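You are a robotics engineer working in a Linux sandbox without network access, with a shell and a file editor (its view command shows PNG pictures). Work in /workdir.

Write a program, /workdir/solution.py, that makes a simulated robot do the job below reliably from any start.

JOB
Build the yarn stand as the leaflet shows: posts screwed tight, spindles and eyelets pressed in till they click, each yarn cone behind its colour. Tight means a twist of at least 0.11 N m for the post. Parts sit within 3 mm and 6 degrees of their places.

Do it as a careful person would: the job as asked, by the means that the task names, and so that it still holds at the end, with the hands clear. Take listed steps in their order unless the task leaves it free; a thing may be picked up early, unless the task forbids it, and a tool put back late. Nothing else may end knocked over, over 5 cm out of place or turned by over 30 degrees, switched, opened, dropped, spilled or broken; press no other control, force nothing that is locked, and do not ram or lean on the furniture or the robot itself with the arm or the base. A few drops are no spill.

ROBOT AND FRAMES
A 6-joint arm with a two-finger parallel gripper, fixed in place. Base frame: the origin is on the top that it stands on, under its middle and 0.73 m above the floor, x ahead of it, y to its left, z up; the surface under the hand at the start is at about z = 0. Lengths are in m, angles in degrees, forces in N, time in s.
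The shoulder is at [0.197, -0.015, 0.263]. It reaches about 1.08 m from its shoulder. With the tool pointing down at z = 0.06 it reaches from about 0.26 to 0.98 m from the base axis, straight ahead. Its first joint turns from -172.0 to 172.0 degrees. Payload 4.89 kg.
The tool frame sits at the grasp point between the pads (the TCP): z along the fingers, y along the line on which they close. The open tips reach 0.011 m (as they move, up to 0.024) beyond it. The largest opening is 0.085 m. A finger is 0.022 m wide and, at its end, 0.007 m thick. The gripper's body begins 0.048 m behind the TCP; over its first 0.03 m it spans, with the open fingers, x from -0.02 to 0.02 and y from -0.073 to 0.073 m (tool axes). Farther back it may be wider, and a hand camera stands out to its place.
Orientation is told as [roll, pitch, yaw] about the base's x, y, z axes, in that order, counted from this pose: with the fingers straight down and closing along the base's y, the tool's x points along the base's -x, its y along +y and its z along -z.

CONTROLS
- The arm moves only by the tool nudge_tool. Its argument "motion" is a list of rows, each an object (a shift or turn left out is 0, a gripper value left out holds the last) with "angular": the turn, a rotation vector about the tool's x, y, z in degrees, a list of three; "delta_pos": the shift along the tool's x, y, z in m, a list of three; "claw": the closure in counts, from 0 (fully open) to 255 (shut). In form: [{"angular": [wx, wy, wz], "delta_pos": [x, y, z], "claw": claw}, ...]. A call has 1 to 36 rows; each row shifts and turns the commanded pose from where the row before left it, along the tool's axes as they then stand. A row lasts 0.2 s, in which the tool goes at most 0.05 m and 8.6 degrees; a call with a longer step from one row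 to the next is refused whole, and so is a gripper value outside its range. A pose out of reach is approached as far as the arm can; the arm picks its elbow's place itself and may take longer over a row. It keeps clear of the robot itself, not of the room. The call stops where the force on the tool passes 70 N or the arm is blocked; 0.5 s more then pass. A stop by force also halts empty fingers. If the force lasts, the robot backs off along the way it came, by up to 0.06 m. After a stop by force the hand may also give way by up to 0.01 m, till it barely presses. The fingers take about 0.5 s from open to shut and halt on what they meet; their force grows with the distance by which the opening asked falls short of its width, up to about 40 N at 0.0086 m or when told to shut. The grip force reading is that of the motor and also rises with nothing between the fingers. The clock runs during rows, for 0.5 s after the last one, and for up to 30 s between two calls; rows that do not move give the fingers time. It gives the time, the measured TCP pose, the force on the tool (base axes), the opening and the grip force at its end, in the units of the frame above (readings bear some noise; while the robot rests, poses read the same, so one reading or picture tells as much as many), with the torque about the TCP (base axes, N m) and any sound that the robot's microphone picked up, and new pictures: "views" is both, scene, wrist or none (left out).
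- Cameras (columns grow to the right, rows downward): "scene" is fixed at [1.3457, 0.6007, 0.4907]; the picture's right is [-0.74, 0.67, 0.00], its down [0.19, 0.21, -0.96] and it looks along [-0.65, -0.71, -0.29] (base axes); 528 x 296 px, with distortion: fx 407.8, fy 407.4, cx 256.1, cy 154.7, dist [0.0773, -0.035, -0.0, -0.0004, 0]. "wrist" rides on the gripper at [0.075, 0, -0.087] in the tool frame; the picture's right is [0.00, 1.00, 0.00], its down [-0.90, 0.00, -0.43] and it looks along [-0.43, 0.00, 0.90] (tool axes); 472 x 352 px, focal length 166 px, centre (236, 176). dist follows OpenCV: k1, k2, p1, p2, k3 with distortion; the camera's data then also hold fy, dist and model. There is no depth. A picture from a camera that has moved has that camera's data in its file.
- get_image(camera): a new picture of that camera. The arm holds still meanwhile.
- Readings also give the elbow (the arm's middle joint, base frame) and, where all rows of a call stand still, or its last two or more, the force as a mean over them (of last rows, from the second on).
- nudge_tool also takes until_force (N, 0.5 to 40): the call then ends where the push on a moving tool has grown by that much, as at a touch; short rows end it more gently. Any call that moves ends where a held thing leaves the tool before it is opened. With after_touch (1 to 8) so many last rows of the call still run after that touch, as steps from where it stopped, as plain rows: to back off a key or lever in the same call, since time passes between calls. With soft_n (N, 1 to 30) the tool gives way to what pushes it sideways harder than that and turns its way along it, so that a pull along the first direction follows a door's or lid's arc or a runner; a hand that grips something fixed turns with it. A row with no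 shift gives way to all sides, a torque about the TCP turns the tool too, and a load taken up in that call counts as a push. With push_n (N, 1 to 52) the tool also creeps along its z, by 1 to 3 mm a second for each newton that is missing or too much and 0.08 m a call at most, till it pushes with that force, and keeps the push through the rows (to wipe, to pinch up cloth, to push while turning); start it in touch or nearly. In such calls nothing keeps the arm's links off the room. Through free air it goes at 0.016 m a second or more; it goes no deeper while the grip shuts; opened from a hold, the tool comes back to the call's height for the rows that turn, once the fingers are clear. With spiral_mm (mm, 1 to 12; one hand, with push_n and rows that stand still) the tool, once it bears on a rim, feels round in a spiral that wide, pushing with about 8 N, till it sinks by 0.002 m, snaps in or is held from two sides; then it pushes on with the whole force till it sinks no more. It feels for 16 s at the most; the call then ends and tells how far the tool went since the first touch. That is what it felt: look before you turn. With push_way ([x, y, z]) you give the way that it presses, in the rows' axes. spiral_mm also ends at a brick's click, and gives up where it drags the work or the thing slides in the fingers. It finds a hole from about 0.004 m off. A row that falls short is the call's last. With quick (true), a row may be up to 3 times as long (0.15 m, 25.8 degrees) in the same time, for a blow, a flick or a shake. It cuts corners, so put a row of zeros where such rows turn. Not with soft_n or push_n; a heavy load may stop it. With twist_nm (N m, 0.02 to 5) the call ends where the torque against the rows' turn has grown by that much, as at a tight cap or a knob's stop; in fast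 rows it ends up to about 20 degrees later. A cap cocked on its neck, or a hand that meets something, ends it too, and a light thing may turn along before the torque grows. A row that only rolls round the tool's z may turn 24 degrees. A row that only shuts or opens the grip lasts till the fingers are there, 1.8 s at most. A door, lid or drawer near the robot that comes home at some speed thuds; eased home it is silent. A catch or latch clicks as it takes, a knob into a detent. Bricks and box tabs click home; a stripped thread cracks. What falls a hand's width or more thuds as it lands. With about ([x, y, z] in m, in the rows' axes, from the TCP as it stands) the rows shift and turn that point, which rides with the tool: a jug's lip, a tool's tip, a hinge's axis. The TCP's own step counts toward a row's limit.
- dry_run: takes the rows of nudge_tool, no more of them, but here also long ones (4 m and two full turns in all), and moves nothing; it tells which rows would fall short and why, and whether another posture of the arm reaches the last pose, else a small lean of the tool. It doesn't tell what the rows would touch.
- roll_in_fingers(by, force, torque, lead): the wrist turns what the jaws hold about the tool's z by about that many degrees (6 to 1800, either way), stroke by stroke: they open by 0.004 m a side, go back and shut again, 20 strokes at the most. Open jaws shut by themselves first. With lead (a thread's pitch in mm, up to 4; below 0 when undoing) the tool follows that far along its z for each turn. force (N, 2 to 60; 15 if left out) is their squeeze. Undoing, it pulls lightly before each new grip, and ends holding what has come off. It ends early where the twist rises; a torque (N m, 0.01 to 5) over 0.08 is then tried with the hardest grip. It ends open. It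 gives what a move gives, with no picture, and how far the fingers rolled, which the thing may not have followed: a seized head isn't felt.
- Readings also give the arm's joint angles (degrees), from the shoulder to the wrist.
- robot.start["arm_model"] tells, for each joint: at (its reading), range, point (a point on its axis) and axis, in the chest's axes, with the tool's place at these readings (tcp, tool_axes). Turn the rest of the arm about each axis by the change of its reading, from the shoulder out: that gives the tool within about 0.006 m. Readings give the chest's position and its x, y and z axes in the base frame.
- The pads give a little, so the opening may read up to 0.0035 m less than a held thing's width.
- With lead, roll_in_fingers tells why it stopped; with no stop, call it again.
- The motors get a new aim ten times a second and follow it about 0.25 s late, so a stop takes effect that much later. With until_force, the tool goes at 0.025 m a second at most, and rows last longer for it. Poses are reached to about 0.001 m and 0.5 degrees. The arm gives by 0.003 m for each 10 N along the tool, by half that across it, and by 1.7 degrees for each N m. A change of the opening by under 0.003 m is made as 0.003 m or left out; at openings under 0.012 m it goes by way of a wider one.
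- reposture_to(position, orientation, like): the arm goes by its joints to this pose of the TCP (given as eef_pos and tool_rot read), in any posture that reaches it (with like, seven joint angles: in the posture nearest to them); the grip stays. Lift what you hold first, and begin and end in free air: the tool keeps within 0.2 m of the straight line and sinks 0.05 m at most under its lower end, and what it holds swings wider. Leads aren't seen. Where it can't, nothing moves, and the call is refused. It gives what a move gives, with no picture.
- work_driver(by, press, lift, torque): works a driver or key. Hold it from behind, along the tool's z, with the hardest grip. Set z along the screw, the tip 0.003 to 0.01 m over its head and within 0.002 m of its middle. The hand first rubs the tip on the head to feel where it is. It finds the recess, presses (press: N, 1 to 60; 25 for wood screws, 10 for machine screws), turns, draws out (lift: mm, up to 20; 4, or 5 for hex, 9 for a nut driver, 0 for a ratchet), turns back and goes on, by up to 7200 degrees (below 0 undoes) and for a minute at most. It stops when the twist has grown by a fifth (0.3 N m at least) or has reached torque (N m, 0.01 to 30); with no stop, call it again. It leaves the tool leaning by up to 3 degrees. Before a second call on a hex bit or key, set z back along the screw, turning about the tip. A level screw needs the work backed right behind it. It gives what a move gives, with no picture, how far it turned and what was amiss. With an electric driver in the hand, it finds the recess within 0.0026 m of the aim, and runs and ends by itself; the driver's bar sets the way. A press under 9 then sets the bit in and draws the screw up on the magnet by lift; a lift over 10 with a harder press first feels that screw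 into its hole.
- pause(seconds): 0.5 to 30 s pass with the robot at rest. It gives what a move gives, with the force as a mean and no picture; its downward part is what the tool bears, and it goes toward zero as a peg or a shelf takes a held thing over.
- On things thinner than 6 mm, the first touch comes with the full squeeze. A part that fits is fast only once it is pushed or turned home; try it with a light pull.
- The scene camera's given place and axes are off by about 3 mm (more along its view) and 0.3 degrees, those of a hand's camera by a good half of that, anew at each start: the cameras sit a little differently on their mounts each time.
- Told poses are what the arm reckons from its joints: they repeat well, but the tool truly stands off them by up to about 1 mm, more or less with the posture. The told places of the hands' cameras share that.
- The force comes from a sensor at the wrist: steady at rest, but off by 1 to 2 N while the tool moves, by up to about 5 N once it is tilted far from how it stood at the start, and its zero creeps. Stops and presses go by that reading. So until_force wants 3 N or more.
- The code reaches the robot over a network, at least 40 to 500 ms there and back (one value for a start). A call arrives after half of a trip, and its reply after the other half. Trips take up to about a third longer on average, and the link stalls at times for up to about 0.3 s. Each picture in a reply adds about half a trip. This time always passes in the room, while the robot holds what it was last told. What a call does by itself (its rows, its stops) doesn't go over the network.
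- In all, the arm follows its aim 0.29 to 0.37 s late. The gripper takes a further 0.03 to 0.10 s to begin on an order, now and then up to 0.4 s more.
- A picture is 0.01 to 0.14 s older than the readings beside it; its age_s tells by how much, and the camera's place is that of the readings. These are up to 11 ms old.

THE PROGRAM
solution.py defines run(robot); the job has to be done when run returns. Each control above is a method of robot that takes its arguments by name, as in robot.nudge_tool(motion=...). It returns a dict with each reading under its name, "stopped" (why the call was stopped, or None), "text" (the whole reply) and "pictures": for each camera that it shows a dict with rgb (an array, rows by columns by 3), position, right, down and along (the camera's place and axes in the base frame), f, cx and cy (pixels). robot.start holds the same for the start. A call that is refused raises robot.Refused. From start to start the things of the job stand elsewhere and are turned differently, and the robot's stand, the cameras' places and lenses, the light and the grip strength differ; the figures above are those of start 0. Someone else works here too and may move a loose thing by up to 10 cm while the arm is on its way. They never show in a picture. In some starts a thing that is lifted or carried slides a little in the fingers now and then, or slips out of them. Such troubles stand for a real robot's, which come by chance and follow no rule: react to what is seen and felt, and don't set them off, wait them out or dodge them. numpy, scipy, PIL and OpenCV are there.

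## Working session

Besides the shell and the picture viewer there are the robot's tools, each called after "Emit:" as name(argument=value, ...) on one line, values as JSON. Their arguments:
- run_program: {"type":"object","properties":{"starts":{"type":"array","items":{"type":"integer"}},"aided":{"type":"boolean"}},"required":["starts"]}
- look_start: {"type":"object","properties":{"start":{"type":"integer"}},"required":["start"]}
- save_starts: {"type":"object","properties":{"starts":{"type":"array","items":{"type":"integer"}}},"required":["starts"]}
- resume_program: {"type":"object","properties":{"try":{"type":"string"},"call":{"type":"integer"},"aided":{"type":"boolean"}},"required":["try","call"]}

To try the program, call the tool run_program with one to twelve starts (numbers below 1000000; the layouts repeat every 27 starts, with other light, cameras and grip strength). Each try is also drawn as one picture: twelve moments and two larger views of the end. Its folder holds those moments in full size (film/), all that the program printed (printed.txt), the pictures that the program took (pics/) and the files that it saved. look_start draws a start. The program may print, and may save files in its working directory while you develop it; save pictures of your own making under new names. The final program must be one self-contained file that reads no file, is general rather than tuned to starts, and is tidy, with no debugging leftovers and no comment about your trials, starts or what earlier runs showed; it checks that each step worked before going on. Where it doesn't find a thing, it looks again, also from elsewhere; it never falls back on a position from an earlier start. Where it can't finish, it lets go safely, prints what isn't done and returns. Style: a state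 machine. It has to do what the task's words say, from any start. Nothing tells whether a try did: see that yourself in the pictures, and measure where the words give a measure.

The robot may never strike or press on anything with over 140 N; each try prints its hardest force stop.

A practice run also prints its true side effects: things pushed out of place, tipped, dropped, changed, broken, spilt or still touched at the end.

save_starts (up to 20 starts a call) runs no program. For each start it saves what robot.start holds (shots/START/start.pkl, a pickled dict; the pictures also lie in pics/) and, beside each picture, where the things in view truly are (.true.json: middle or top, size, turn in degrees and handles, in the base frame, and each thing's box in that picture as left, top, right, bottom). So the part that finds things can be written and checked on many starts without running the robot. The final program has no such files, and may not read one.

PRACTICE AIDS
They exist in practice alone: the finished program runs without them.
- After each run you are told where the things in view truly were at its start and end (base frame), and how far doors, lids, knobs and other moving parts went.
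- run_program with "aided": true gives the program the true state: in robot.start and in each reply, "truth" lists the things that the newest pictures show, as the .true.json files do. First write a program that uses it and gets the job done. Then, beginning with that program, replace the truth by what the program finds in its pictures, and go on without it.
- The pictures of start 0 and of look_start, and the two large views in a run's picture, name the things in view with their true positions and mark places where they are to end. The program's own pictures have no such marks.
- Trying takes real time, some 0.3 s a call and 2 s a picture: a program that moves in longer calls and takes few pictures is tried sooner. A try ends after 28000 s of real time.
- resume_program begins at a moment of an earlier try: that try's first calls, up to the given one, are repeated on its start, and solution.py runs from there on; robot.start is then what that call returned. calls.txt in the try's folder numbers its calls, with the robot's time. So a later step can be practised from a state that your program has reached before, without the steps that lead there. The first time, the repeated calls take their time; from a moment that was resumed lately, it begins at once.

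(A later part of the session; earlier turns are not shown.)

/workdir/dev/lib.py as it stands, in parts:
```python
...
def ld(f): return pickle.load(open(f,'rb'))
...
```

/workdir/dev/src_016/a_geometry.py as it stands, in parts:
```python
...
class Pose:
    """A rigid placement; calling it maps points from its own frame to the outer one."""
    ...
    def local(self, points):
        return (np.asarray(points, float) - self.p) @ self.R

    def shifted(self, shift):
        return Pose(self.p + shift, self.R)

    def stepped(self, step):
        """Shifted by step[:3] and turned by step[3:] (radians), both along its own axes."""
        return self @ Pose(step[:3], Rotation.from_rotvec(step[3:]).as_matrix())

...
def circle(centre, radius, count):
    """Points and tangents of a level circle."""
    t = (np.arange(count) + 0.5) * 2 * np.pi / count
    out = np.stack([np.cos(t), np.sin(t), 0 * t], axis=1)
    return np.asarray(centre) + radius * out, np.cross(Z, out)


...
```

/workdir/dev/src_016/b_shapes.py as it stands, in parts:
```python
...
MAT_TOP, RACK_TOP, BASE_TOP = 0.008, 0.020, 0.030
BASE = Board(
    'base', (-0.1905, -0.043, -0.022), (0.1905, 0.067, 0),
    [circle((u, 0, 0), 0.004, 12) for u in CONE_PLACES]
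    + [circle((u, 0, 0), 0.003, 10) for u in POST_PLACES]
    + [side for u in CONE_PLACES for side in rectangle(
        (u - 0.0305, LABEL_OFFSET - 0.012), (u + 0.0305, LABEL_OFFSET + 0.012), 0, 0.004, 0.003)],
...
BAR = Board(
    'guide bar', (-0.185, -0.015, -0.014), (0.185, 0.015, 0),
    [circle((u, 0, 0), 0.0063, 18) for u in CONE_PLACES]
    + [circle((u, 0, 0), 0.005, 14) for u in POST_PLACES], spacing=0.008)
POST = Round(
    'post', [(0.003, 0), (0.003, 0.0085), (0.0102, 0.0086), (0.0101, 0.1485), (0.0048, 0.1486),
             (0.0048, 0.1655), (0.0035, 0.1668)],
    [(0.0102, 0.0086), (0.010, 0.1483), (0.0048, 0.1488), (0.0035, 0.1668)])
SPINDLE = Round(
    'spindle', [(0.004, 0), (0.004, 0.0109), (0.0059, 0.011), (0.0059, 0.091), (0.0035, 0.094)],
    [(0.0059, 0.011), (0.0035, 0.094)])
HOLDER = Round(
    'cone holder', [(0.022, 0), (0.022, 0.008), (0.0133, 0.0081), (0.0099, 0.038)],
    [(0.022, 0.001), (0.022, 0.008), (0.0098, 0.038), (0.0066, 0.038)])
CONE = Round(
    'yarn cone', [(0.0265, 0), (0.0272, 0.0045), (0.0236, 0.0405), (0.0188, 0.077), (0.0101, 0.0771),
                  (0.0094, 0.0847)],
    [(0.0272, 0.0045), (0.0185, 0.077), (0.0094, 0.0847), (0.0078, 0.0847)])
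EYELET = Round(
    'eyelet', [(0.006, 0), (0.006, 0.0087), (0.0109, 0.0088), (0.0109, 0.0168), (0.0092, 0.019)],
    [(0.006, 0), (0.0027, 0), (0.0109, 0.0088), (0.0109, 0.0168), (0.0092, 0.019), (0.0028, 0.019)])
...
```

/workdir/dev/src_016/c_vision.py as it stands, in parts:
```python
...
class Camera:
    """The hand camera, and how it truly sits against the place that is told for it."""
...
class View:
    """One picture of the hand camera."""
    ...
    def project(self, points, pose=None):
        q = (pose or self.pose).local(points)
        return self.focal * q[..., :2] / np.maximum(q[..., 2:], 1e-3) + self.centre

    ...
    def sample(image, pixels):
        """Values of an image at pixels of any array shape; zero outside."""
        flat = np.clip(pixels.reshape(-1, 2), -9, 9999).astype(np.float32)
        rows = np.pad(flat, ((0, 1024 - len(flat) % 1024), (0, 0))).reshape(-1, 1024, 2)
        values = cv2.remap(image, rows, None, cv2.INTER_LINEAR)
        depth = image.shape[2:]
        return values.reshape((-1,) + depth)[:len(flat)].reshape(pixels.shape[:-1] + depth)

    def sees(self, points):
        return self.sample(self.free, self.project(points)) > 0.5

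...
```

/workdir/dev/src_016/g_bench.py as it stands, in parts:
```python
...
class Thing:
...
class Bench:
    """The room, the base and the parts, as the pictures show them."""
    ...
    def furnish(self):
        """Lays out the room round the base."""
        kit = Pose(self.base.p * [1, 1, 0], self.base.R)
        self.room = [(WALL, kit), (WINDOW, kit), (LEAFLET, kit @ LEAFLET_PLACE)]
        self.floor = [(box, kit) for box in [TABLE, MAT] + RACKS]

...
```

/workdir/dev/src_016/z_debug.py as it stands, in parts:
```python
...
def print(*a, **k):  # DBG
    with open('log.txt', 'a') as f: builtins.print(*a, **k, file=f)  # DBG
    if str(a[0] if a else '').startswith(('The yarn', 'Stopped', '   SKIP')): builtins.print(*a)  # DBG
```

```bash
cd /workdir; sed -n 290,560p dev/src/h_job.py; cat dev/lib.py dev/show.py dev/sub.py dev/build.py
```

```text
            if spin is None:
                break
            self.spin = spin
            planned = self.tool_for(0)
            over = self.tool_for(max(self.how.entry + 0.035, 0.1))
            if not self.bench.can_travel(within_reach(over), planned, self.load(), [thing]):
                refused.append(planned)
            elif self.bring(over):
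                self.look_while_holding()
                if distance_between(self.tool_for(0), planned) < 0.008:
                    return State.INSERT
        raise Trouble(f'the {thing.shape.name} could not be brought to its place')

    def line_up(self, offset):
        """Comes down to just over the rim, steering the part's foot by the measured pose."""
        arm, entry = self.arm, self.how.entry
        trim = np.zeros(3)
        for gap in (0.008, 0.0055, 0.0035):
            arm.move(self.tool_for(entry + gap, offset + trim), stride=0.01)
            self.require_hold()
            miss = (self.seat().p + offset - arm.pose(self.grip.p)) * [1, 1, 0]
            print('   line up', miss[:2] * 1000, end='')  # DBG
            trim += np.clip(0.8 * miss, -0.001, 0.001)
        print()  # DBG

    def insert(self):
        """Sets the part into its hole or onto its pin, trying round about if it lands on the rim."""
        arm, how = self.arm, self.how
        arm.clicked = False
        for offset in PROBES:
            for _ in range(3):
                arm.move(self.tool_for(how.entry + 0.012), stride=0.02)
                before = self.tool_for(0)
                self.look_while_holding()
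                if distance_between(self.tool_for(0), before) < 0.003:
                    break
            self.line_up(offset)
            for force in (4, 7):
                if self.height() > how.inside:
                    arm.feel(-(self.height() - how.inside + 0.007) * Z, force, stride=0.0015)
                    self.require_hold()
                    print('   probe', offset[:2] * 1000, 'height %.1f' % (self.height() * 1000), 'miss', (self.seat().p - arm.pose(self.grip.p))[:2] * 1000, arm.force)  # DBG
            if self.height() < how.inside:
                shape = self.step.shape
                return State.SCREW if shape is POST else State.PRESS if shape in CLICKING else State.LOWER
            arm.move(arm.aim.shifted(0.006 * Z), stride=0.003)
        raise Trouble(f'the {self.thing.shape.name} does not go in')

    # -------------------------------------------------- fastening it

    def turn_post(self, degrees, rate, **options):
        """Turns the held post clockwise about its own axis, by rate degrees a row."""
        arm, count = self.arm, int(degrees / rate) + 1
        axis = Pose(arm.aim(self.grip.p) if rate < 8.6 else arm.aim.p)
        about = -Z if rate < 8.6 else arm.aim.axis
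        poses = [axis @ Pose(R=turn(about, degrees * i / count)) @ axis.inverse() @ arm.aim
                 for i in range(1, count + 1)]
        before = arm.roll
        if arm.follow(poses, **options) and 'push_n' in options:
            arm.aim = arm.aim.shifted((arm.pose.p[2] - arm.aim.p[2] - GIVE * options['push_n']) * Z)
        print('   turned %.0f' % (arm.roll - before), 'z %.1f' % (self.height() * 1000), arm.force, arm.torque, (arm.stopped or '')[:40])  # DBG
        return arm.roll - before

    def regrip_post(self, foot):
        """Opens, turns the hand upright and back as far as it goes, and takes the post again."""
        arm, how = self.arm, self.how
        self.grip = Pose((0, 0, how.tips + tip_reach(how.width)), DOWN)
        self.grasp = Grasp(Pose(foot), self.grip.inverse(), how.width, how.width + 0.02)
        centre = pointing(foot + self.grip.p[2] * Z, yaw_of(arm.aim))
        arm.grip(how.width + 0.012)
        poses = between(arm.aim, arm.aim.shifted(max(centre.p[2] - arm.aim.p[2], 0) * Z))
        poses += between(poses[-1], centre)
        back = ROLL_LIMIT - 3 + posture(centre)[1]
        count = int(back / 23) + 1
        poses += [centre @ Pose(R=turn(Z, -back * i / count)) for i in range(1, count + 1)]
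        arm.follow(poses)
        arm.grip(0)
        arm.rest()
        self.held_opening = how.width
        self.require_hold()

    def screw(self):
        """Turns the post in, fast at first and slowly towards the end, till it resists enough."""
        arm, turned = self.arm, 0
        foot = self.seat().p if self.grip is None else arm.pose(self.grip.p)

        def foot_now():
            return np.r_[foot[:2], self.seat().p[2] + max(0.0037 - turned / 360 * 0.001, 0)]

        if self.grip is None or angle(arm.aim.axis, -Z) > 15:
            self.regrip_post(foot_now())
        while turned < 2400 and not self.step.fastened:
            if ROLL_LIMIT - arm.roll < 60:
                self.regrip_post(foot_now())
            room = ROLL_LIMIT - 3 - arm.roll
            rate = 8 if turned == 0 else 22 if turned + 60 < 1280 else 6
            turned += max(self.turn_post(min(room, 35 * rate, 1280 - turned if rate == 22 else room), rate,
                                         push_n=4, twist_nm=0.1 if rate < 7 else 0.14), 10)
            self.require_hold()
            if arm.stopped:
                if ROLL_LIMIT - arm.roll < 45:
                    self.regrip_post(foot_now())
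                self.step.fastened = self.tighten()
        print('   total turn %.0f' % turned)  # DBG
        return State.CHECK

    def tighten(self):
        """Turns on in small steps, reading the twist at rest. Tells whether the post is tight."""
        twists = []
        for _ in range(20):
            self.turn_post(2, 2.5)
            twists.append(self.arm.torque[2])
            if len(twists) >= 3 and (np.median(twists[-3:]) > TIGHT or min(twists[-2:]) > 1.3 * TIGHT):
                return True
            if len(twists) >= 6 and max(twists[-3:]) < 0.06:
                break
        return False

    def push_home(self, hardest):
        """Pushes down harder and harder till something clicks or that force is reached; eases off."""
        arm = self.arm
        start, rest = arm.aim, arm.force[2]
        for depth in np.arange(0.004, 0.028, 0.0025):
            if arm.clicked or arm.stopped and depth > 0.005 or arm.force[2] - rest > hardest - 6:
                break
            arm.move(start.shifted(-depth * Z), stride=0.002)
            print('   press %.1f' % (depth * 1000), 'z %.1f' % ((arm.pose.p[2] - start.p[2]) * 1000), arm.force, arm.clicked)  # DBG
        arm.move(arm.aim.shifted(max(arm.force[2] - rest - 2, 0) * GIVE * Z), stride=0.004)

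    def press(self):
        """Presses the held part in till it clicks."""
        self.push_home(HARDEST_PRESS)
        self.step.fastened = self.arm.clicked
        return State.CHECK

    def lower(self):
        """Slides the part down its spindle or tenons till it sits."""
        arm = self.arm
        for force in (6, 9, 12, 12):
            if self.height() > 0.012:
                arm.feel(-(self.height() - 0.004) * Z, force)
                self.require_hold()
            if self.height() <= 0.012:
                arm.feel(-(self.height() + 0.003) * Z, force, stride=0.002)
                self.require_hold()
            print('   lowered', 'height %.1f' % (self.height() * 1000), arm.force, arm.torque)  # DBG
            if self.height() < 0.002:
                break
        return State.CHECK

    def reach_top(self, opening):
        """Brings the fingertips just over the top of the part at its seat, or raises Trouble."""
        thing, tool = self.thing, None
        top = np.r_[self.seat().p[:2], thing.pose(thing.shape.skin)[:, 2].max()]
        for _ in range(3):
            tool = plan_touching(top, opening, self.obstacles_at_seat(), self.arm.roll)
            over = tool.shifted(max(top[2] + 0.012, self.seat().p[2] + self.how.entry + 0.012) * Z - top[2] * Z)
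            if self.bench.travel(over, Load(opening), opening):
                return
        raise Trouble(f'the top of the {thing.shape.name} is out of reach')

    def tamp(self):
        """Presses a part that is not yet home with the fingertips."""
        arm, step = self.arm, self.step
        self.reach_top(0.015 if step.shape is HOLDER else 0)
        over, arm.clicked = arm.aim, False
        arm.feel(-0.1 * Z, 5, stride=0.004)
        self.push_home(HARDEST_PRESS if step.shape in CLICKING else 16)
        arm.move(over.shifted(0.02 * Z), stride=0.02)
        if step.shape in CLICKING and not (step.fastened or arm.clicked) and step.attempts > 1:
            self.doubts.append(f'No click was heard from the {step}.')
        step.fastened = step.fastened or arm.clicked or step.attempts > 1
        arm.grip(0.05)
        return State.CHECK

    # -------------------------------------------------- checking, and what to do about trouble

    def let_go(self):
        """Opens the fingers and draws them back, clear of the part."""
        arm, thing, opening = self.arm, self.thing, self.grasp.opening
        thing.pose, self.grip = arm.pose @ self.grip, None
        arm.grip(opening)
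        arm.move(within_reach(backed_off(arm.aim, opening, thing.shape, thing.pose, 0.025)), stride=0.015)

    def check(self):
        """Lets go, and sees whether the part sits where it belongs."""
        arm, bench, thing, step = self.arm, self.bench, self.thing, self.step
        if self.grip is not None:
            self.let_go()
        views, home = [arm.look()], False
        for bearing in (None, 0, 180):
            if bearing is not None:
                heading = np.degrees(np.arctan2(bench.base.R[1, 1], bench.base.R[0, 1]))
                views.append(bench.look_at(thing.pose(thing.shape.middle), 0.17, heading + bearing))
            bench.refit_base(views[-1])
            seat = self.seat() @ self.spin
            pose, quality = fit_on_seat(views, thing.shape, seat, self.how.entry, bench.parts(thing))
            note(self.arm, 'check', views[-1], thing.shape, pose, quality, seat)  # DBG
            home = quality > 0.36 and np.linalg.norm(pose.p - seat.p) < 0.0028
            if home:
                break
        if quality < 0.36:
            self.lost = thing.pose(thing.shape.middle)
            step.fastened = False
            raise Trouble(f'the {thing.shape.name} is not at its place')
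        if home and (step.fastened or step.shape not in CLICKING + (POST,)):
            thing.pose, thing.built_in = bench.base.inverse() @ seat, True
            self.steps.pop(0)
            return State.NEXT_STEP
        thing.pose, self.trouble = pose, f'the {thing.shape.name} does not go home'
        step.attempts += 1
        if step.attempts >= ATTEMPTS:
            return State.FINISH
        if step.shape is not POST:
            return State.TAMP
        step.fastened = False
        self.reach_top(0.04)
        return State.SCREW

    def retry(self):
        """Frees the hand after some trouble, and begins the step again."""
        arm, step, thing = self.arm, self.step, self.thing
        step.attempts += 1
        if self.grip is not None:
            arm.move(arm.aim.shifted(0.012 * Z), stride=0.004)
            for _ in range(3):
                if self.grip is not None:
                    self.put_down(self.grasp.part)
            if self.grip is not None:
                self.let_go()
        elif self.lost is None and thing in self.bench.things:
            arm.grip(self.grasp.opening)
            arm.move(within_reach(arm.aim.shifted(-0.04 * arm.aim.axis)), stride=0.015)
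        if debug_skip(self): return State.NEXT_STEP  # DBG
        if step.attempts >= ATTEMPTS:
            return State.FINISH
        if self.lost is not None:
            if 'slipped' in self.trouble and np.linalg.norm((self.lost - self.seat().p)[:2]) < 0.015:
                self.lost = None
                arm.grip(self.grasp.opening)
                arm.move(within_reach(backed_off(arm.aim, arm.opening, thing.shape, thing.pose, 0.025)))
                return State.CHECK
            self.bench.things.remove(thing)
        return State.FIND

    def finish(self):
        """Moves the hand clear and tells how far the job got."""
        arm = self.arm
        self.bench.look_from(pointing(arm.aim.p * [1, 1, 0] + 0.33 * Z, yaw_of(arm.aim)))
        if self.steps == []:
            print('The yarn stand is built.')
        else:
            print(f'Stopped, because {self.trouble}. Not done:')
            for step in self.steps or ['everything']:
                print(f'  {step}')
        for doubt in self.doubts:
            print(doubt)
        return State.DONE


def run(robot):
    Job(robot).run()
import sys,pickle,time,glob
sys.path.insert(0,'/workdir/dev')
import build
open('/tmp/sol.py','w').write(build.source())
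sys.path.insert(0,'/tmp')
from sol import *
from builtins import print
import builtins, sol; sol.print=lambda *a,**k: builtins.print(*a,**k) if VERBOSE else None
VERBOSE=False
from geo import grid as tile
def ld(f): return pickle.load(open(f,'rb'))
def mkview(f,cam):
    d=ld(f); return View(d['pic'],d['op'],cam)
def draw(view,items,size=440,label='',crop=True,others=()):
    ms=[EdgeMatch(view,s,p,others,1.5) for s,p in items]
    px=np.concatenate([view.project(p(m.points)) for m,(s,p) in zip(ms,items)]+[np.zeros((0,2))])
    if crop and len(px): lo=px.min(0)-6;hi=px.max(0)+6
    else: lo=np.zeros(2);hi=view.size*1.0
    s=size/max(hi-lo);c=(lo+hi)/2
    M=np.array([[s,0,size/2-s*c[0]],[0,s,size/2-s*c[1]]])
    im=cv2.warpAffine(np.clip(view.rgb*(0.6+0.4*view.free[...,None])+np.array([0,0,60])*(1-view.free[...,None]),0,255)[:,:,::-1].astype(np.uint8),M,(size,size),flags=cv2.INTER_CUBIC)
    good=np.concatenate([(m.weights>0.5)&(abs(m.offsets)<0.8) for m in ms]+[np.zeros(0,bool)])
    for u,g in zip(px,good): cv2.circle(im,tuple(np.round((u-c)*s+size/2).astype(int)),1,(255,255,0) if g else (255,0,255),-1)
    cv2.putText(im,label,(3,14),0,0.5,(0,255,255),1)
    return im
np.set_printoptions(precision=4,suppress=True,linewidth=170)
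cals=ld('/workdir/dev/cals.pkl')
def calcam(s):
    cam=Camera(); cam.gains=cals[s][0]; cam.error=Pose().stepped(cals[s][1]); return cam,Pose(cals[s][2],cals[s][3])
SH={'post':POST,'cone spindle':SPINDLE,'cone holder':HOLDER,'yarn cone':CONE,'eyelet':EYELET}
def truths(s):
    kit=ld(f'/workdir/runs/013_start{s}/kit.pkl'); out={k:[] for k in SH.values()}
    for t in kit['truth']:
        if t['name'] in SH and t['name']!='eyelet': out[SH[t['name']]].append(np.array(t['centre']))
    out[EYELET]=[kit['o']+turn(Z,kit['yaw'])@[u,0.117,0.0195] for u in (.23,.27,.31,.35)]
    return out
# usage: show.py run number[:label] ...   draws noted fits
from lib import *
import json
SHN={s.name:s for s in (POST,SPINDLE,HOLDER,CONE,EYELET,BAR,BASE)}
def runview(run,n,notes=None):
    notes=notes or ld(run+'/notes.pkl')
    f=sorted(glob.glob(run+'/pics/*_wrist.json'))[n]; j=json.load(open(f))
    j['rgb']=cv2.imread(f.replace('.json','.png'))[:,:,::-1]
    ns=[x for x in notes['notes'] if x[0]==n]
    cam=Camera(); cam.gains=notes['gains']; cam.error=Pose().stepped((ns or notes['notes'][-1:])[0][7])
    v=View(j,ns[0][6] if ns else FULL_OPENING,cam); v.number=n; v.truth=ns[0][10] if ns else None
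    return v,ns
if __name__=='__main__':
    ims=[]
    for a in sys.argv[1:]:
        if a.startswith('runs'): run=a; continue
        n,_,lab=a.partition(':'); v,ns=runview(run,int(n))
        items=[(SHN[x[2]],Pose(x[3],x[4])) for x in ns if x[1].startswith(lab.replace('full','')) ]
        ims.append(draw(v,items,size=400,label=f'{run[5:]} {a}',crop=lab!='full' and bool(items)))
    cv2.imwrite('dev/v.png',tile(ims,4))
def sub(p,*pairs):
    p='/workdir/dev/src/'+p; s=open(p).read()
    for a,b in pairs:
        assert a in s,(p,a); s=s.replace(a,b)
    open(p,'w').write(s)
def cut(p,a,b,new):
    p='/workdir/dev/src/'+p; s=open(p).read()
    i=s.index(a); j=s.index(b,i) if b else len(s)
    open(p,'w').write(s[:i]+new+s[j:])
import glob,sys
def source(final=False):
    text=''.join(open(f).read() for f in sorted(glob.glob('/workdir/dev/src/*.py')))
    if final: text=''.join(l for l in text.splitlines(True) if not l.rstrip().endswith('# DBG'))
    return text.rstrip()+'\n'
if __name__=='__main__':
    open('/workdir/solution.py','w').write(source('--final' in sys.argv))
```

```bash
cd /workdir; cat > dev/dropdata.py <<'EOF'
from lib import *
SHN={s.name:s for s in (POST,SPINDLE,HOLDER,CONE,EYELET,BAR,BASE)}
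FILES=sorted(glob.glob('/workdir/runs/016_start*/drop*.pkl'))
class FakeArm: pass
def load(f):
    d=ld(f); cam=Camera(); cam.gains=d['gains']; cam.error=Pose().stepped(d['error'])
    views=[]
    for r in d['views']:
        p,R=r['told']
        v=View(dict(rgb=r['rgb'],position=p,right=R[:,0],down=R[:,1],along=R[:,2],f=r['f'],cx=r['c'][0],cy=r['c'][1]),r['op'],cam); v.truth=r['truth']; v.number=0; views.append(v)
    b=Bench(FakeArm()); b.arm.camera=cam; b.base=Pose(*d['kit']).shifted(BASE_TOP*Z); b.furnish(); b.base=Pose(*d['base'])
    b.things=[Thing(SHN[n],Pose(p,R),c) for n,p,R,c in d['things']]
    d['name']=f.split('start')[1].replace('/drop','.')[:-4]
    return d,SHN[d['shape']],views,b
if __name__=='__main__':
    for f in FILES:
        d=ld(f); t=d['true']; kit=Pose(*d['kit'])
        print(f.split('start')[1].replace('/drop','.')[:-4].ljust(6),d['shape'][:9].ljust(9),d['colour'][:3].ljust(3),'at',np.round(kit.local(d['at'])*1000).astype(int),'old',np.round(kit.local(d['old'][0])*1000).astype(int)[:2], t and (np.round(kit.local(t['centre'])*1000).astype(int).tolist(),t.get('yaw'),t.get('tilt')))
EOF
cd dev; python dropdata.py
```

```text
10.03  post          at [161 -35 213] old [ 150 -108] ([215, -41, 38], -17.0, 83)
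10.04  cone hold     at [-138  160  159] old [-214  231] ([-182, 186, 16], -57.0, 111)
10.05  cone hold     at [-61 -67 154] old [-248 -151] ([-144, -102, 27], -80.0, 0)
10.06  yarn cone yel at [325  39 169] old [325  39] ([260, 59, 30], -90.0, 96)
10.07  yarn cone bla at [162 -44 175] old [240 -62] ([243, -61, 51], -179.0, 0)
10.08  yarn cone red at [ 61   4 188] old [240  38] ([49, 39, 52], 51.0, 96)
10.09  yarn cone whi at [325 -63 170] old [325 -63] ([324, -62, 51], 174.0, 0)
10.10  spindle       at [-267   32  175] old [-305   37] None
10.11  spindle       at [-245   37  154] old [-245   37] ([-287, 134, 22], -43.0, 101)
10.12  spindle       at [-175   54  175] old [-245  107] ([-305, 37, 57], 180.0, 0)
10.13  spindle       at [-245   37  175] old [-245   37] ([-245, 37, 57], -159.0, 0)
10.14  eyelet        at [162  80 157] old [200  93] None
10.15  eyelet        at [229  94 172] old [306 120] None
10.16  eyelet        at [232 102 160] old [265 119] None
10.17  eyelet        at [185  80 190] old [225 120] ([345, 120, 20], 180.0, 0)
14.01  guide bar     at [ -2  24 256] old [ -6 122] ([-1, 91, 23], -178.0, 40)
14.02  post          at [-83 -25 213] old [ 150 -109] ([-98, -121, 18], 56.0, 90)
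14.03  post          at [145 -27 214] old [  80 -108] ([164, -14, 40], -25.0, 90)
14.04  cone hold     at [-86 -13 155] old [-328  -40] ([-181, -26, 49], 33.0, 0)
14.05  cone hold     at [-99  85 152] old [-262  154] ([-287, 195, 16], 132.0, 111)
14.06  yarn cone yel at [-23   8 187] old [325  36] ([75, 17, 73], 162.0, 0)
14.07  yarn cone red at [127  20 182] old [243  44] ([231, 55, 31], 84.0, 96)
14.08  yarn cone whi at [141  -8 187] old [325 -64] ([205, 19, 46], -148.0, 68)
14.11  spindle       at [-305  107  175] old [-305  106] ([-305, 106, 57], 170.0, 0)
14.12  spindle       at [-140   27  175] old [-246  106] ([-210, 39, 14], 17.0, 90)
14.13  spindle       at [-157   28  175] old [-245   37] ([-274, 35, 55], -147.0, 42)
14.14  eyelet        at [139  66 209] old [344 118] ([226, 92, 18], -152.0, 0)
14.15  eyelet        at [115  53 225] old [304 119] None
14.16  eyelet        at [199  84 182] old [264 118] None
14.17  eyelet        at [164  58 216] old [224 119] None
2.01   guide bar     at [-12 128 134] old [-12 127] ([-11, 127, 15], 180.0, 0)
2.02   post          at [ 25 -64 212] old [ 141 -102] ([20, -68, 36], -121.0, 85)
2.03   post          at [ 142 -102  211] old [ 142 -103] ([142, -102, 95], -172.0, 0)
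2.04   cone hold     at [-212   30  150] old [-275   -1] ([-283, 35, 35], 155.0, 29)
2.05   cone hold     at [ 26 -16 157] old [-252 -104] ([-58, -34, 49], -55.0, 0)
2.06   yarn cone yel at [258  42 172] old [299  46] ([261, 95, 39], -137.0, 84)
2.07   yarn cone bla at [238 -57 170] old [218 -57] ([238, -56, 51], -178.0, 0)
2.08   yarn cone red at [243  43 169] old [223  43] ([244, 44, 51], -178.0, 0)
2.09   yarn cone whi at [298 -38 129] old [298 -58] ([298, -58, 51], -180.0, 0)
2.10   spindle       at [-165   30  175] old [-251   49] ([-281, 99, 28], -107.0, 90)
2.11   spindle       at [-310  120  155] old [-310  120] ([-310, 120, 57], 177.0, 0)
2.12   spindle       at [-305   37  155] old [-305   36] ([-317, 44, 58], -57.0, 11)
2.13   spindle       at [ 28  23 175] old [-245  107] ([3, 24, 36], -112.0, 90)
2.14   eyelet        at [-23  21 266] old [345 120] ([18, 52, 40], 4.0, 180)
2.15   eyelet        at [268 107 155] old [305 119] None
2.16   eyelet        at [167  67 204] old [265 118] None
2.17   eyelet        at [126  20 269] old [225 119] None
21.01  guide bar     at [ 12  35 269] old [101 273] ([36, 103, 46], -168.0, 7)
21.02  post          at [ 150 -108  211] old [ 150 -107] ([150, -107, 95], 167.0, 0)
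21.03  post          at [  78 -107  191] old [  79 -107] ([79, -107, 95], 176.0, 0)
21.04  cone hold     at [  6  32 159] old [-166  221] ([-34, 94, 27], -33.0, 0)
21.05  cone hold     at [ 75  19 157] old [-101  129] ([18, 53, 49], 102.0, 0)
21.06  yarn cone yel at [326  38 170] old [325  39] ([325, 38, 51], 175.0, 0)
21.07  yarn cone bla at [  4  -8 188] old [240 -62] ([76, -22, 73], 175.0, 0)
21.08  yarn cone red at [198  31 174] old [239  39] ([208, 73, 41], -140.0, 78)
21.09  yarn cone whi at [178 -20 184] old [325 -61] ([273, 0, 30], 137.0, 96)
21.10  spindle       at [-305  107  174] old [-306  107] ([-306, 108, 57], -162.0, 0)
21.11  spindle       at [-306   37  175] old [-306   37] ([-306, 38, 57], -156.0, 0)
21.12  spindle       at [-245  108  175] old [-245  108] ([-238, 207, 9], 175.0, 94)
21.13  spindle       at [-202   34  175] old [-246   38] ([-246, 38, 57], -160.0, 0)
21.14  eyelet        at [303 110 152] old [344 120] ([343, 120, 20], 158.0, 0)
21.15  eyelet        at [116  54 224] old [304 120] None
21.16  eyelet        at [264 120 137] old [264 120] None
21.17  eyelet        at [124  20 268] old [225 120] None
23.01  guide bar     at [ -6 122 135] old [ -6 122] ([-6, 121, 15], 180.0, 0)
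23.02  post          at [-89 -28 213] old [ 149 -109] ([-108, -62, 18], -99.0, 90)
23.03  post          at [146 -27 212] old [  79 -108] ([170, -38, 40], -32.0, 89)
23.14  eyelet        at [221  86 180] old [344 118] ([296, 66, 18], -139.0, 180)
23.15  eyelet        at [116  52 225] old [304 119] ([196, 94, 17], -111.0, 63)
23.16  eyelet        at [ 67  17 273] old [264 118] ([122, 83, 18], -160.0, 180)
23.17  eyelet        at [204  98 164] old [224 119] None
6.01   guide bar     at [ 76 119 198] old [115 179] ([114, 216, 7], 1.0, 180)
6.02   post          at [ 30 -67 212] old [ 149 -107] ([7, -74, 18], -100.0, 90)
6.03   post          at [  79 -109  210] old [  79 -108] ([80, -107, 95], -174.0, 0)
6.04   cone hold     at [-191  175  148] old [-191  167] ([-191, 178, 24], 12.0, 18)
6.05   cone hold     at [-138 -100  146] old [-139 -100] ([-137, -100, 27], 116.0, 0)
6.06   yarn cone yel at [-23   7 187] old [324  38] ([60, 15, 73], 166.0, 0)
6.07   yarn cone bla at [161 -44 176] old [240 -63] ([179, -84, 30], 60.0, 96)
6.08   yarn cone red at [117  16 183] old [240  37] ([254, 66, 30], 108.0, 96)
6.09   yarn cone whi at [225 -26 178] old [325 -63] ([296, -38, 51], 170.0, 0)
6.10   spindle       at [-268   92  175] old [-306  107] ([-304, 158, 16], 178.0, 104)
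6.11   spindle       at [-263   33  175] old [-306   37] ([-305, -12, 20], -179.0, 99)
6.12   spindle       at [-245  107  175] old [-245  107] ([-245, 158, 16], -178.0, 104)
6.13   spindle       at [-157   28  175] old [-245   37] ([-278, -113, 14], 93.0, 90)
6.14   eyelet        at [ 58  43 237] old [344 119] ([112, 45, 41], 38.0, 90)
6.15   eyelet        at [ 40  27 260] old [305 119] None
6.16   eyelet        at [166  68 205] old [264 119] None
6.17   eyelet        at [164  59 216] old [225 119] None
```

```bash
cd /workdir; grep -l "slipped out" runs/*/log.txt runs/*/printed.txt 2>/dev/null; grep -h -B3 -A1 "slipped out" runs/016_start{4,20}/log.txt | cut -c1-200; ls runs
```

```text
runs/015_start0/log.txt
runs/015_start12/log.txt
runs/015_start20/log.txt
runs/015_start5/log.txt
runs/015_start7/log.txt
runs/016_start20/log.txt
runs/016_start4/log.txt
runs/014_start1/printed.txt
   route 6+1 rows of 10, room 0.040 ends 0.012
   route 6+1 rows of 10, room 0.040 ends 0.012
   ! 701.8 thud stopped in row 9: the held thing left the tool; the commanded pose is now the measured one
   TROUBLE the guide bar slipped out of the fingers
 701.8 RETRY 
--
   route 6+2 rows of 10, room 0.031 ends 0.012
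   route 6+2 rows of 10, room 0.031 ends 0.012
   ! 417.3 thud stopped in row 10: the held thing left the tool; the commanded pose is now the measured one
   TROUBLE the cone holder slipped out of the fingers
 417.3 RETRY 
--
   route 7+2 rows of 21, room 0.028 ends 0.012
   route 7+2 rows of 21, room 0.028 ends 0.012
   ! 465.4 thud stopped in row 6: the held thing left the tool; the commanded pose is now the measured one
   TROUBLE the cone holder slipped out of the fingers
 465.4 RETRY 
--
   route 6+1 rows of 14, room 0.037 ends 0.012
   route 6+1 rows of 14, room 0.037 ends 0.012
   ! 1020.4 None stopped in row 6: the held thing left the tool; the commanded pose is now the measured one
   TROUBLE the eyelet slipped out of the fingers
1020.4 RETRY 
002_start1
004_start0
005_start0
006_start0
007_start0
008_start0
009_start0
010_start0
011_start0
012_start0
013_start1
013_start17
013_start18
013_start20
013_start4
013_start5
013_start6
013_start9
014_start1
014_start17
014_start6
014_start9
015_start0
015_start11
015_start12
015_start13
015_start17
015_start20
015_start25
015_start3
015_start4
015_start5
015_start7
015_start9
016_start0
016_start10
016_start14
016_start17
016_start2
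016_start20
016_start21
016_start23
016_start25
016_start4
016_start6
016_start9
```

```bash
cd /workdir/dev; cat > t_dropview.py <<'EOF'
from dropdata import *
ims=[]
for f in FILES:
    n=f.split('start')[1].replace('/drop','.')[:-4]
    if n in sys.argv[1:]:
        d,shape,views,b=load(f); v=views[0]
        im=np.clip(v.rgb,0,255).astype(np.uint8)[:,:,::-1].copy()
        if d['true']: cv2.circle(im,tuple(v.project(np.array(d['true']['centre'])).astype(int)),22,(0,255,255),1)
        cv2.putText(im,n+' '+shape.name,(3,14),0,0.5,(0,255,255),1); ims.append(im)
cv2.imwrite('v.png',tile(ims,3))
EOF
python t_dropview.py 10.11 14.12 2.10 2.13 21.12 6.10 6.13 23.15 6.14 14.14 14.15 21.15
```

```text
(no output)
```

View /workdir/dev/v.png

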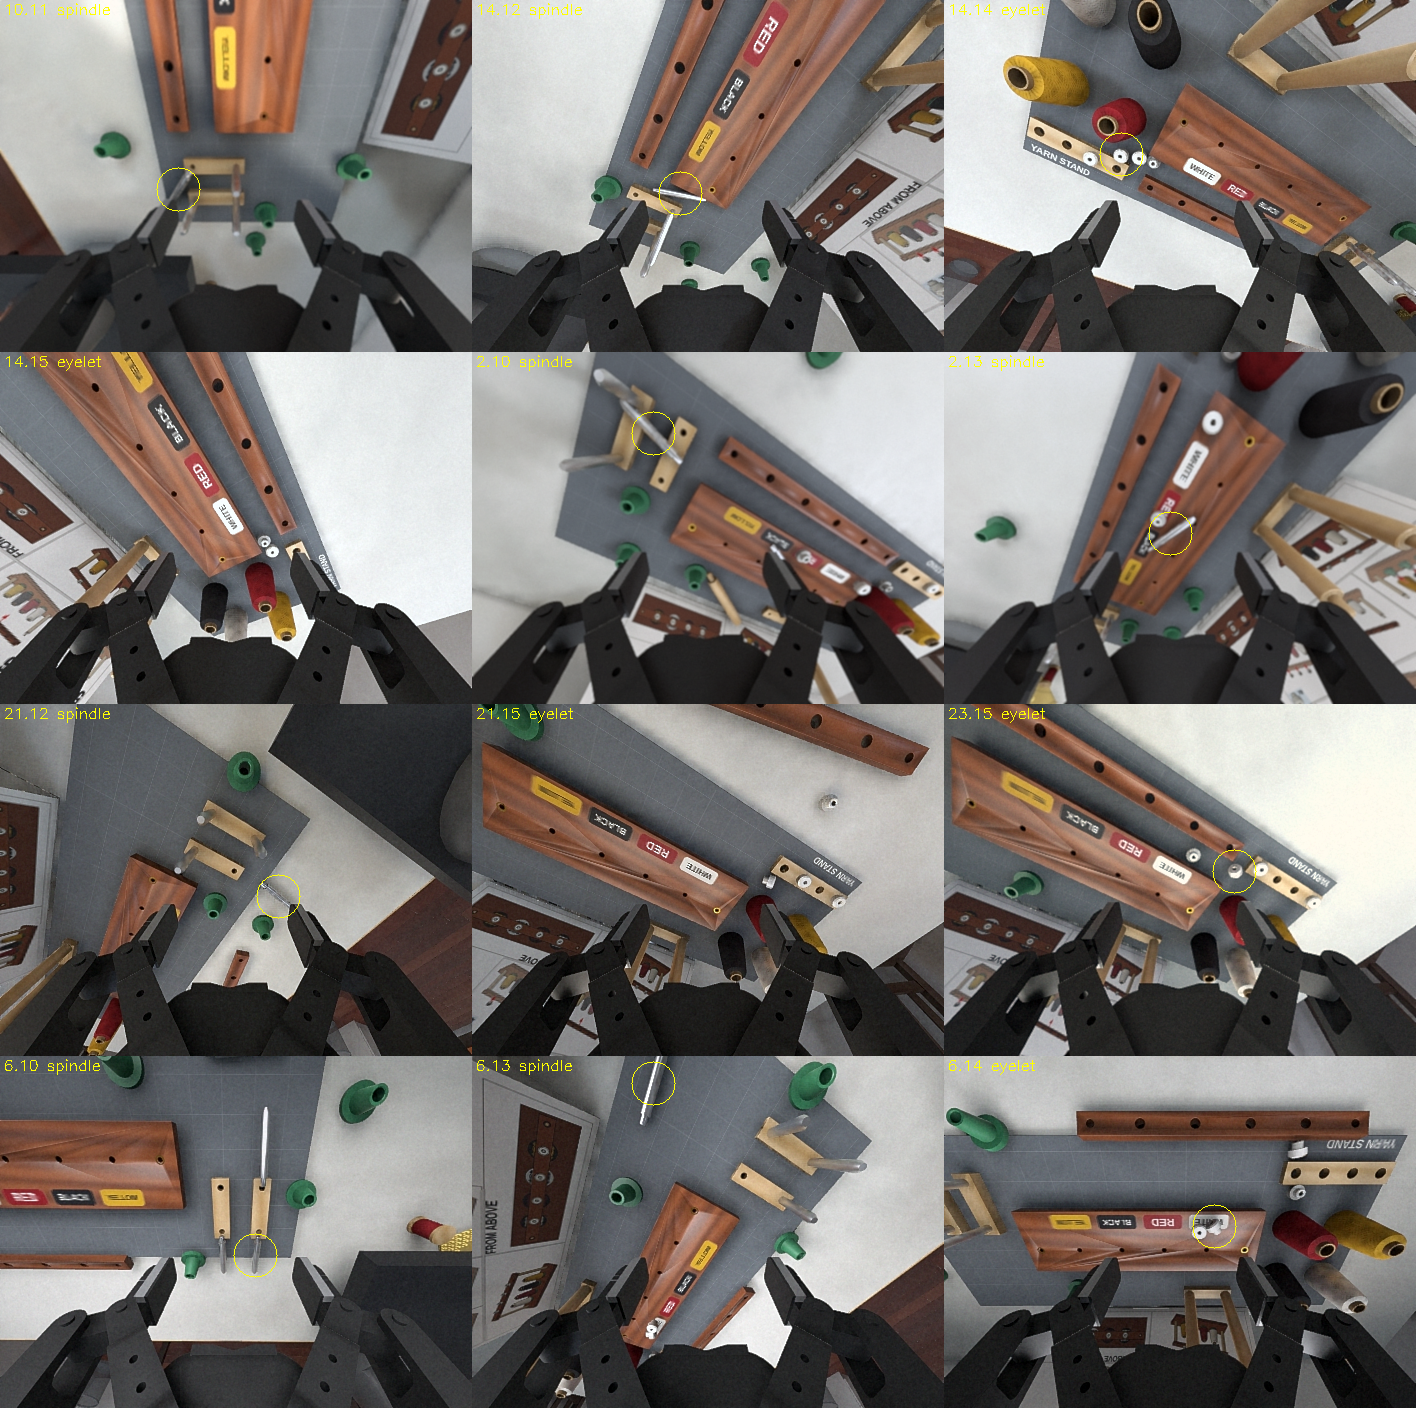

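```bash
cd /workdir/dev; cat > t_mat.py <<'EOF'
from dropdata import *
# colour statistics at the true middles of dropped parts
for f in FILES:
    d,shape,views,b=load(f)
    if not d['true'] or shape is BAR or (d['true'].get('tilt') or 0)<40: continue
    c=np.array(d['true']['centre']); out=[]
    for v in views:
        if not v.sees(c[None])[0]: out.append('   -  '*3); continue
        px=v.sample(cv2.GaussianBlur(v.rgb,(0,0),1.0),v.project(c[None]))[0]; r,g,bl=np.log(px+6)
        out.append('%5.2f %5.2f %4.0f '%(r-g,g-bl,px.mean()))
    m=b.floor[0][1]((0,-0.08,0.008))
    print(d['name'].ljust(6),shape.name[:9].ljust(9),d['colour'].ljust(6),' | '.join(out))
EOF
python t_mat.py; grep -i "bar" truths.txt | head -30 | cut -c1-150
```

```text
10.03  post              0.21  0.35  116  |  0.18  0.32  125  |  0.16  0.26  101 
10.04  cone hold        -0.50  0.30   76  | -0.57  0.25  106  | -0.56  0.28   59 
10.06  yarn cone yellow  0.26  1.13  106  |  0.24  1.05   89  |  0.25  1.12  126 
10.08  yarn cone red     1.20 -0.09  116  |  1.20 -0.12  108  |  1.16 -0.15   89 
10.11  spindle          -0.02 -0.02   94  | -0.03 -0.02  167  | -0.01 -0.03  156 
14.02  post              0.17  0.29  159  |  0.17  0.30  137  |  0.16  0.29  146 
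14.03  post              0.14  0.24  176  |  0.13  0.21  195  |  0.16  0.27  175 
14.05  cone hold        -0.48  0.24  108  | -0.40  0.24  118  | -0.42  0.23  114 
14.07  yarn cone red     0.01  0.04  219  | -0.01  0.00  235  |  0.01  0.02  203 
14.08  yarn cone white   0.00  0.03  237  |  0.01  0.02  229  |  0.00  0.02  227 
14.12  spindle          -0.02 -0.03  194  | -0.01 -0.05  203  | -0.02 -0.04  232 
14.13  spindle           0.00 -0.02  171  | -0.00 -0.01  169  | -0.01 -0.05  203 
2.02   post              0.13  0.21  154  |  0.13  0.21  159  |  0.13  0.23  156 
2.06   yarn cone yellow  0.28  1.11   91  |  0.23  1.07  127  |  0.22  1.07  135 
2.10   spindle           0.00 -0.01  157  | -0.03 -0.04  181  | -0.01 -0.02  159 
2.13   spindle          -0.00 -0.03  173  | -0.01 -0.03  162  | -0.02 -0.05  170 
2.14   eyelet           -0.01 -0.02  154  | -0.01 -0.01  183  | -0.01 -0.01  149 
21.08  yarn cone red     1.22 -0.12   72  |  1.21 -0.18   60  |  1.23 -0.12   77 
21.09  yarn cone white   0.05  0.02  138  |  0.05  0.02  145  |  0.05  0.06  176 
21.12  spindle          -0.01 -0.03  131  | -0.04 -0.03  143  | -0.03 -0.05  121 
23.02  post              0.14  0.25  148  |  0.13  0.27  153  |  0.16  0.28  143 
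23.03  post              0.19  0.30  119  |  0.14  0.25  164  |  0.15  0.28  149 
23.14  eyelet           -0.02  0.01  172  | -0.02  0.03  158  | -0.00  0.03  159 
23.15  eyelet            0.03  0.03  164  |  0.02  0.05  165  |  0.00  0.03  208 
23.16  eyelet           -0.01  0.03  167  |  0.00  0.04  182  |  0.00  0.05  172 
6.02   post              0.17  0.30  136  |  0.15  0.25  138  |  0.16  0.25  147 
6.07   yarn cone black   0.03 -0.10   34  |  0.04 -0.10   33  | -0.01 -0.07   29 
6.08   yarn cone red     1.19 -0.17   65  |  1.19 -0.17   79  |  1.28 -0.23   67 
6.10   spindle          -0.01 -0.03  127  | -0.03 -0.05   93  | -0.03 -0.05  106 
6.11   spindle          -0.00 -0.02  220  | -0.02 -0.04  171  | -0.01 -0.01  232 
6.12   spindle          -0.01 -0.03   97  | -0.05 -0.05  125  | -0.04 -0.07  125 
6.13   spindle          -0.01 -0.05  108  | -0.02 -0.02  155  | -0.01 -0.04  100 
6.14   eyelet            0.00 -0.02  210  | -0.01  0.02  206  | -0.01 -0.01  191 
    guide bar [([0.535, -0.207, 0.015], -180.0, 0)] [0.37, 0.03, 0.014]
    guide bar [([0.635, -0.157, 0.015], -180.0, 0)] [0.37, 0.03, 0.014]
    guide bar [([0.585, -0.207, 0.015], -180.0, 0)] [0.37, 0.03, 0.014]
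    guide bar [([0.635, -0.207, 0.015], 180.0, 0)] [0.37, 0.03, 0.014]
    guide bar [([0.633, -0.342, 0.015], 133.0, 0)] [0.37, 0.03, 0.014]
    guide bar [([0.8, -0.133, 0.012], -171.0, 6)] [0.37, 0.03, 0.014]
    guide bar [([0.706, -0.153, 0.012], 0.0, 21)] [0.37, 0.03, 0.014]
    guide bar [([0.585, -0.157, 0.015], 180.0, 0)] [0.37, 0.03, 0.014]
    guide bar [([0.633, -0.044, 0.007], -171.0, 0)] [0.37, 0.03, 0.014]
    guide bar [([0.513, -0.143, 0.015], -12.0, 0)] [0.37, 0.03, 0.014]
    guide bar [([0.535, -0.207, 0.015], -180.0, 0)] [0.37, 0.03, 0.014]
    guide bar [([0.443, -0.106, 0.014], -173.0, 11)] [0.37, 0.03, 0.014]
    guide bar [([0.585, -0.207, 0.015], 180.0, 0)] [0.37, 0.03, 0.014]
    guide bar [([0.535, -0.207, 0.015], -180.0, 0)] [0.37, 0.03, 0.014]
    guide bar [([0.635, -0.157, 0.015], 180.0, 0)] [0.37, 0.03, 0.014]
    guide bar [([0.635, -0.157, 0.015], -180.0, 0)] [0.37, 0.03, 0.014]
    guide bar [([0.635, -0.157, 0.015], 180.0, 0)] [0.37, 0.03, 0.014]
    guide bar [([0.289, 0.171, 0.007], -153.0, 0)] [0.37, 0.03, 0.014]
    guide bar [([0.635, -0.207, 0.015], -180.0, 0)] [0.37, 0.03, 0.014]
    guide bar [([0.585, -0.207, 0.015], -180.0, 0)] [0.37, 0.03, 0.014]
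    guide bar [([0.585, -0.207, 0.015], -180.0, 0)] [0.37, 0.03, 0.014]
    guide bar [([0.642, -0.007, 0.007], -166.0, 0)] [0.37, 0.03, 0.014]
    guide bar [([0.635, -0.157, 0.015], -180.0, 0)] [0.37, 0.03, 0.014]
    guide bar [([0.485, -0.207, 0.015], -180.0, 0)] [0.37, 0.03, 0.014]
    guide bar [([0.635, -0.207, 0.015], -180.0, 0)] [0.37, 0.03, 0.014]
    guide bar [([0.602, -0.23, 0.015], 180.0, 0)] [0.37, 0.03, 0.014]
    guide bar [([0.635, -0.157, 0.015], -180.0, 0)] [0.37, 0.03, 0.014]
    guide bar [([0.535, -0.207, 0.015], -180.0, 0)] [0.37, 0.03, 0.014]
    guide bar [([0.635, -0.157, 0.015], -180.0, 0)] [0.37, 0.03, 0.014]
    guide bar [([0.585, -0.207, 0.015], -180.0, 0)] [0.37, 0.03, 0.014]
```

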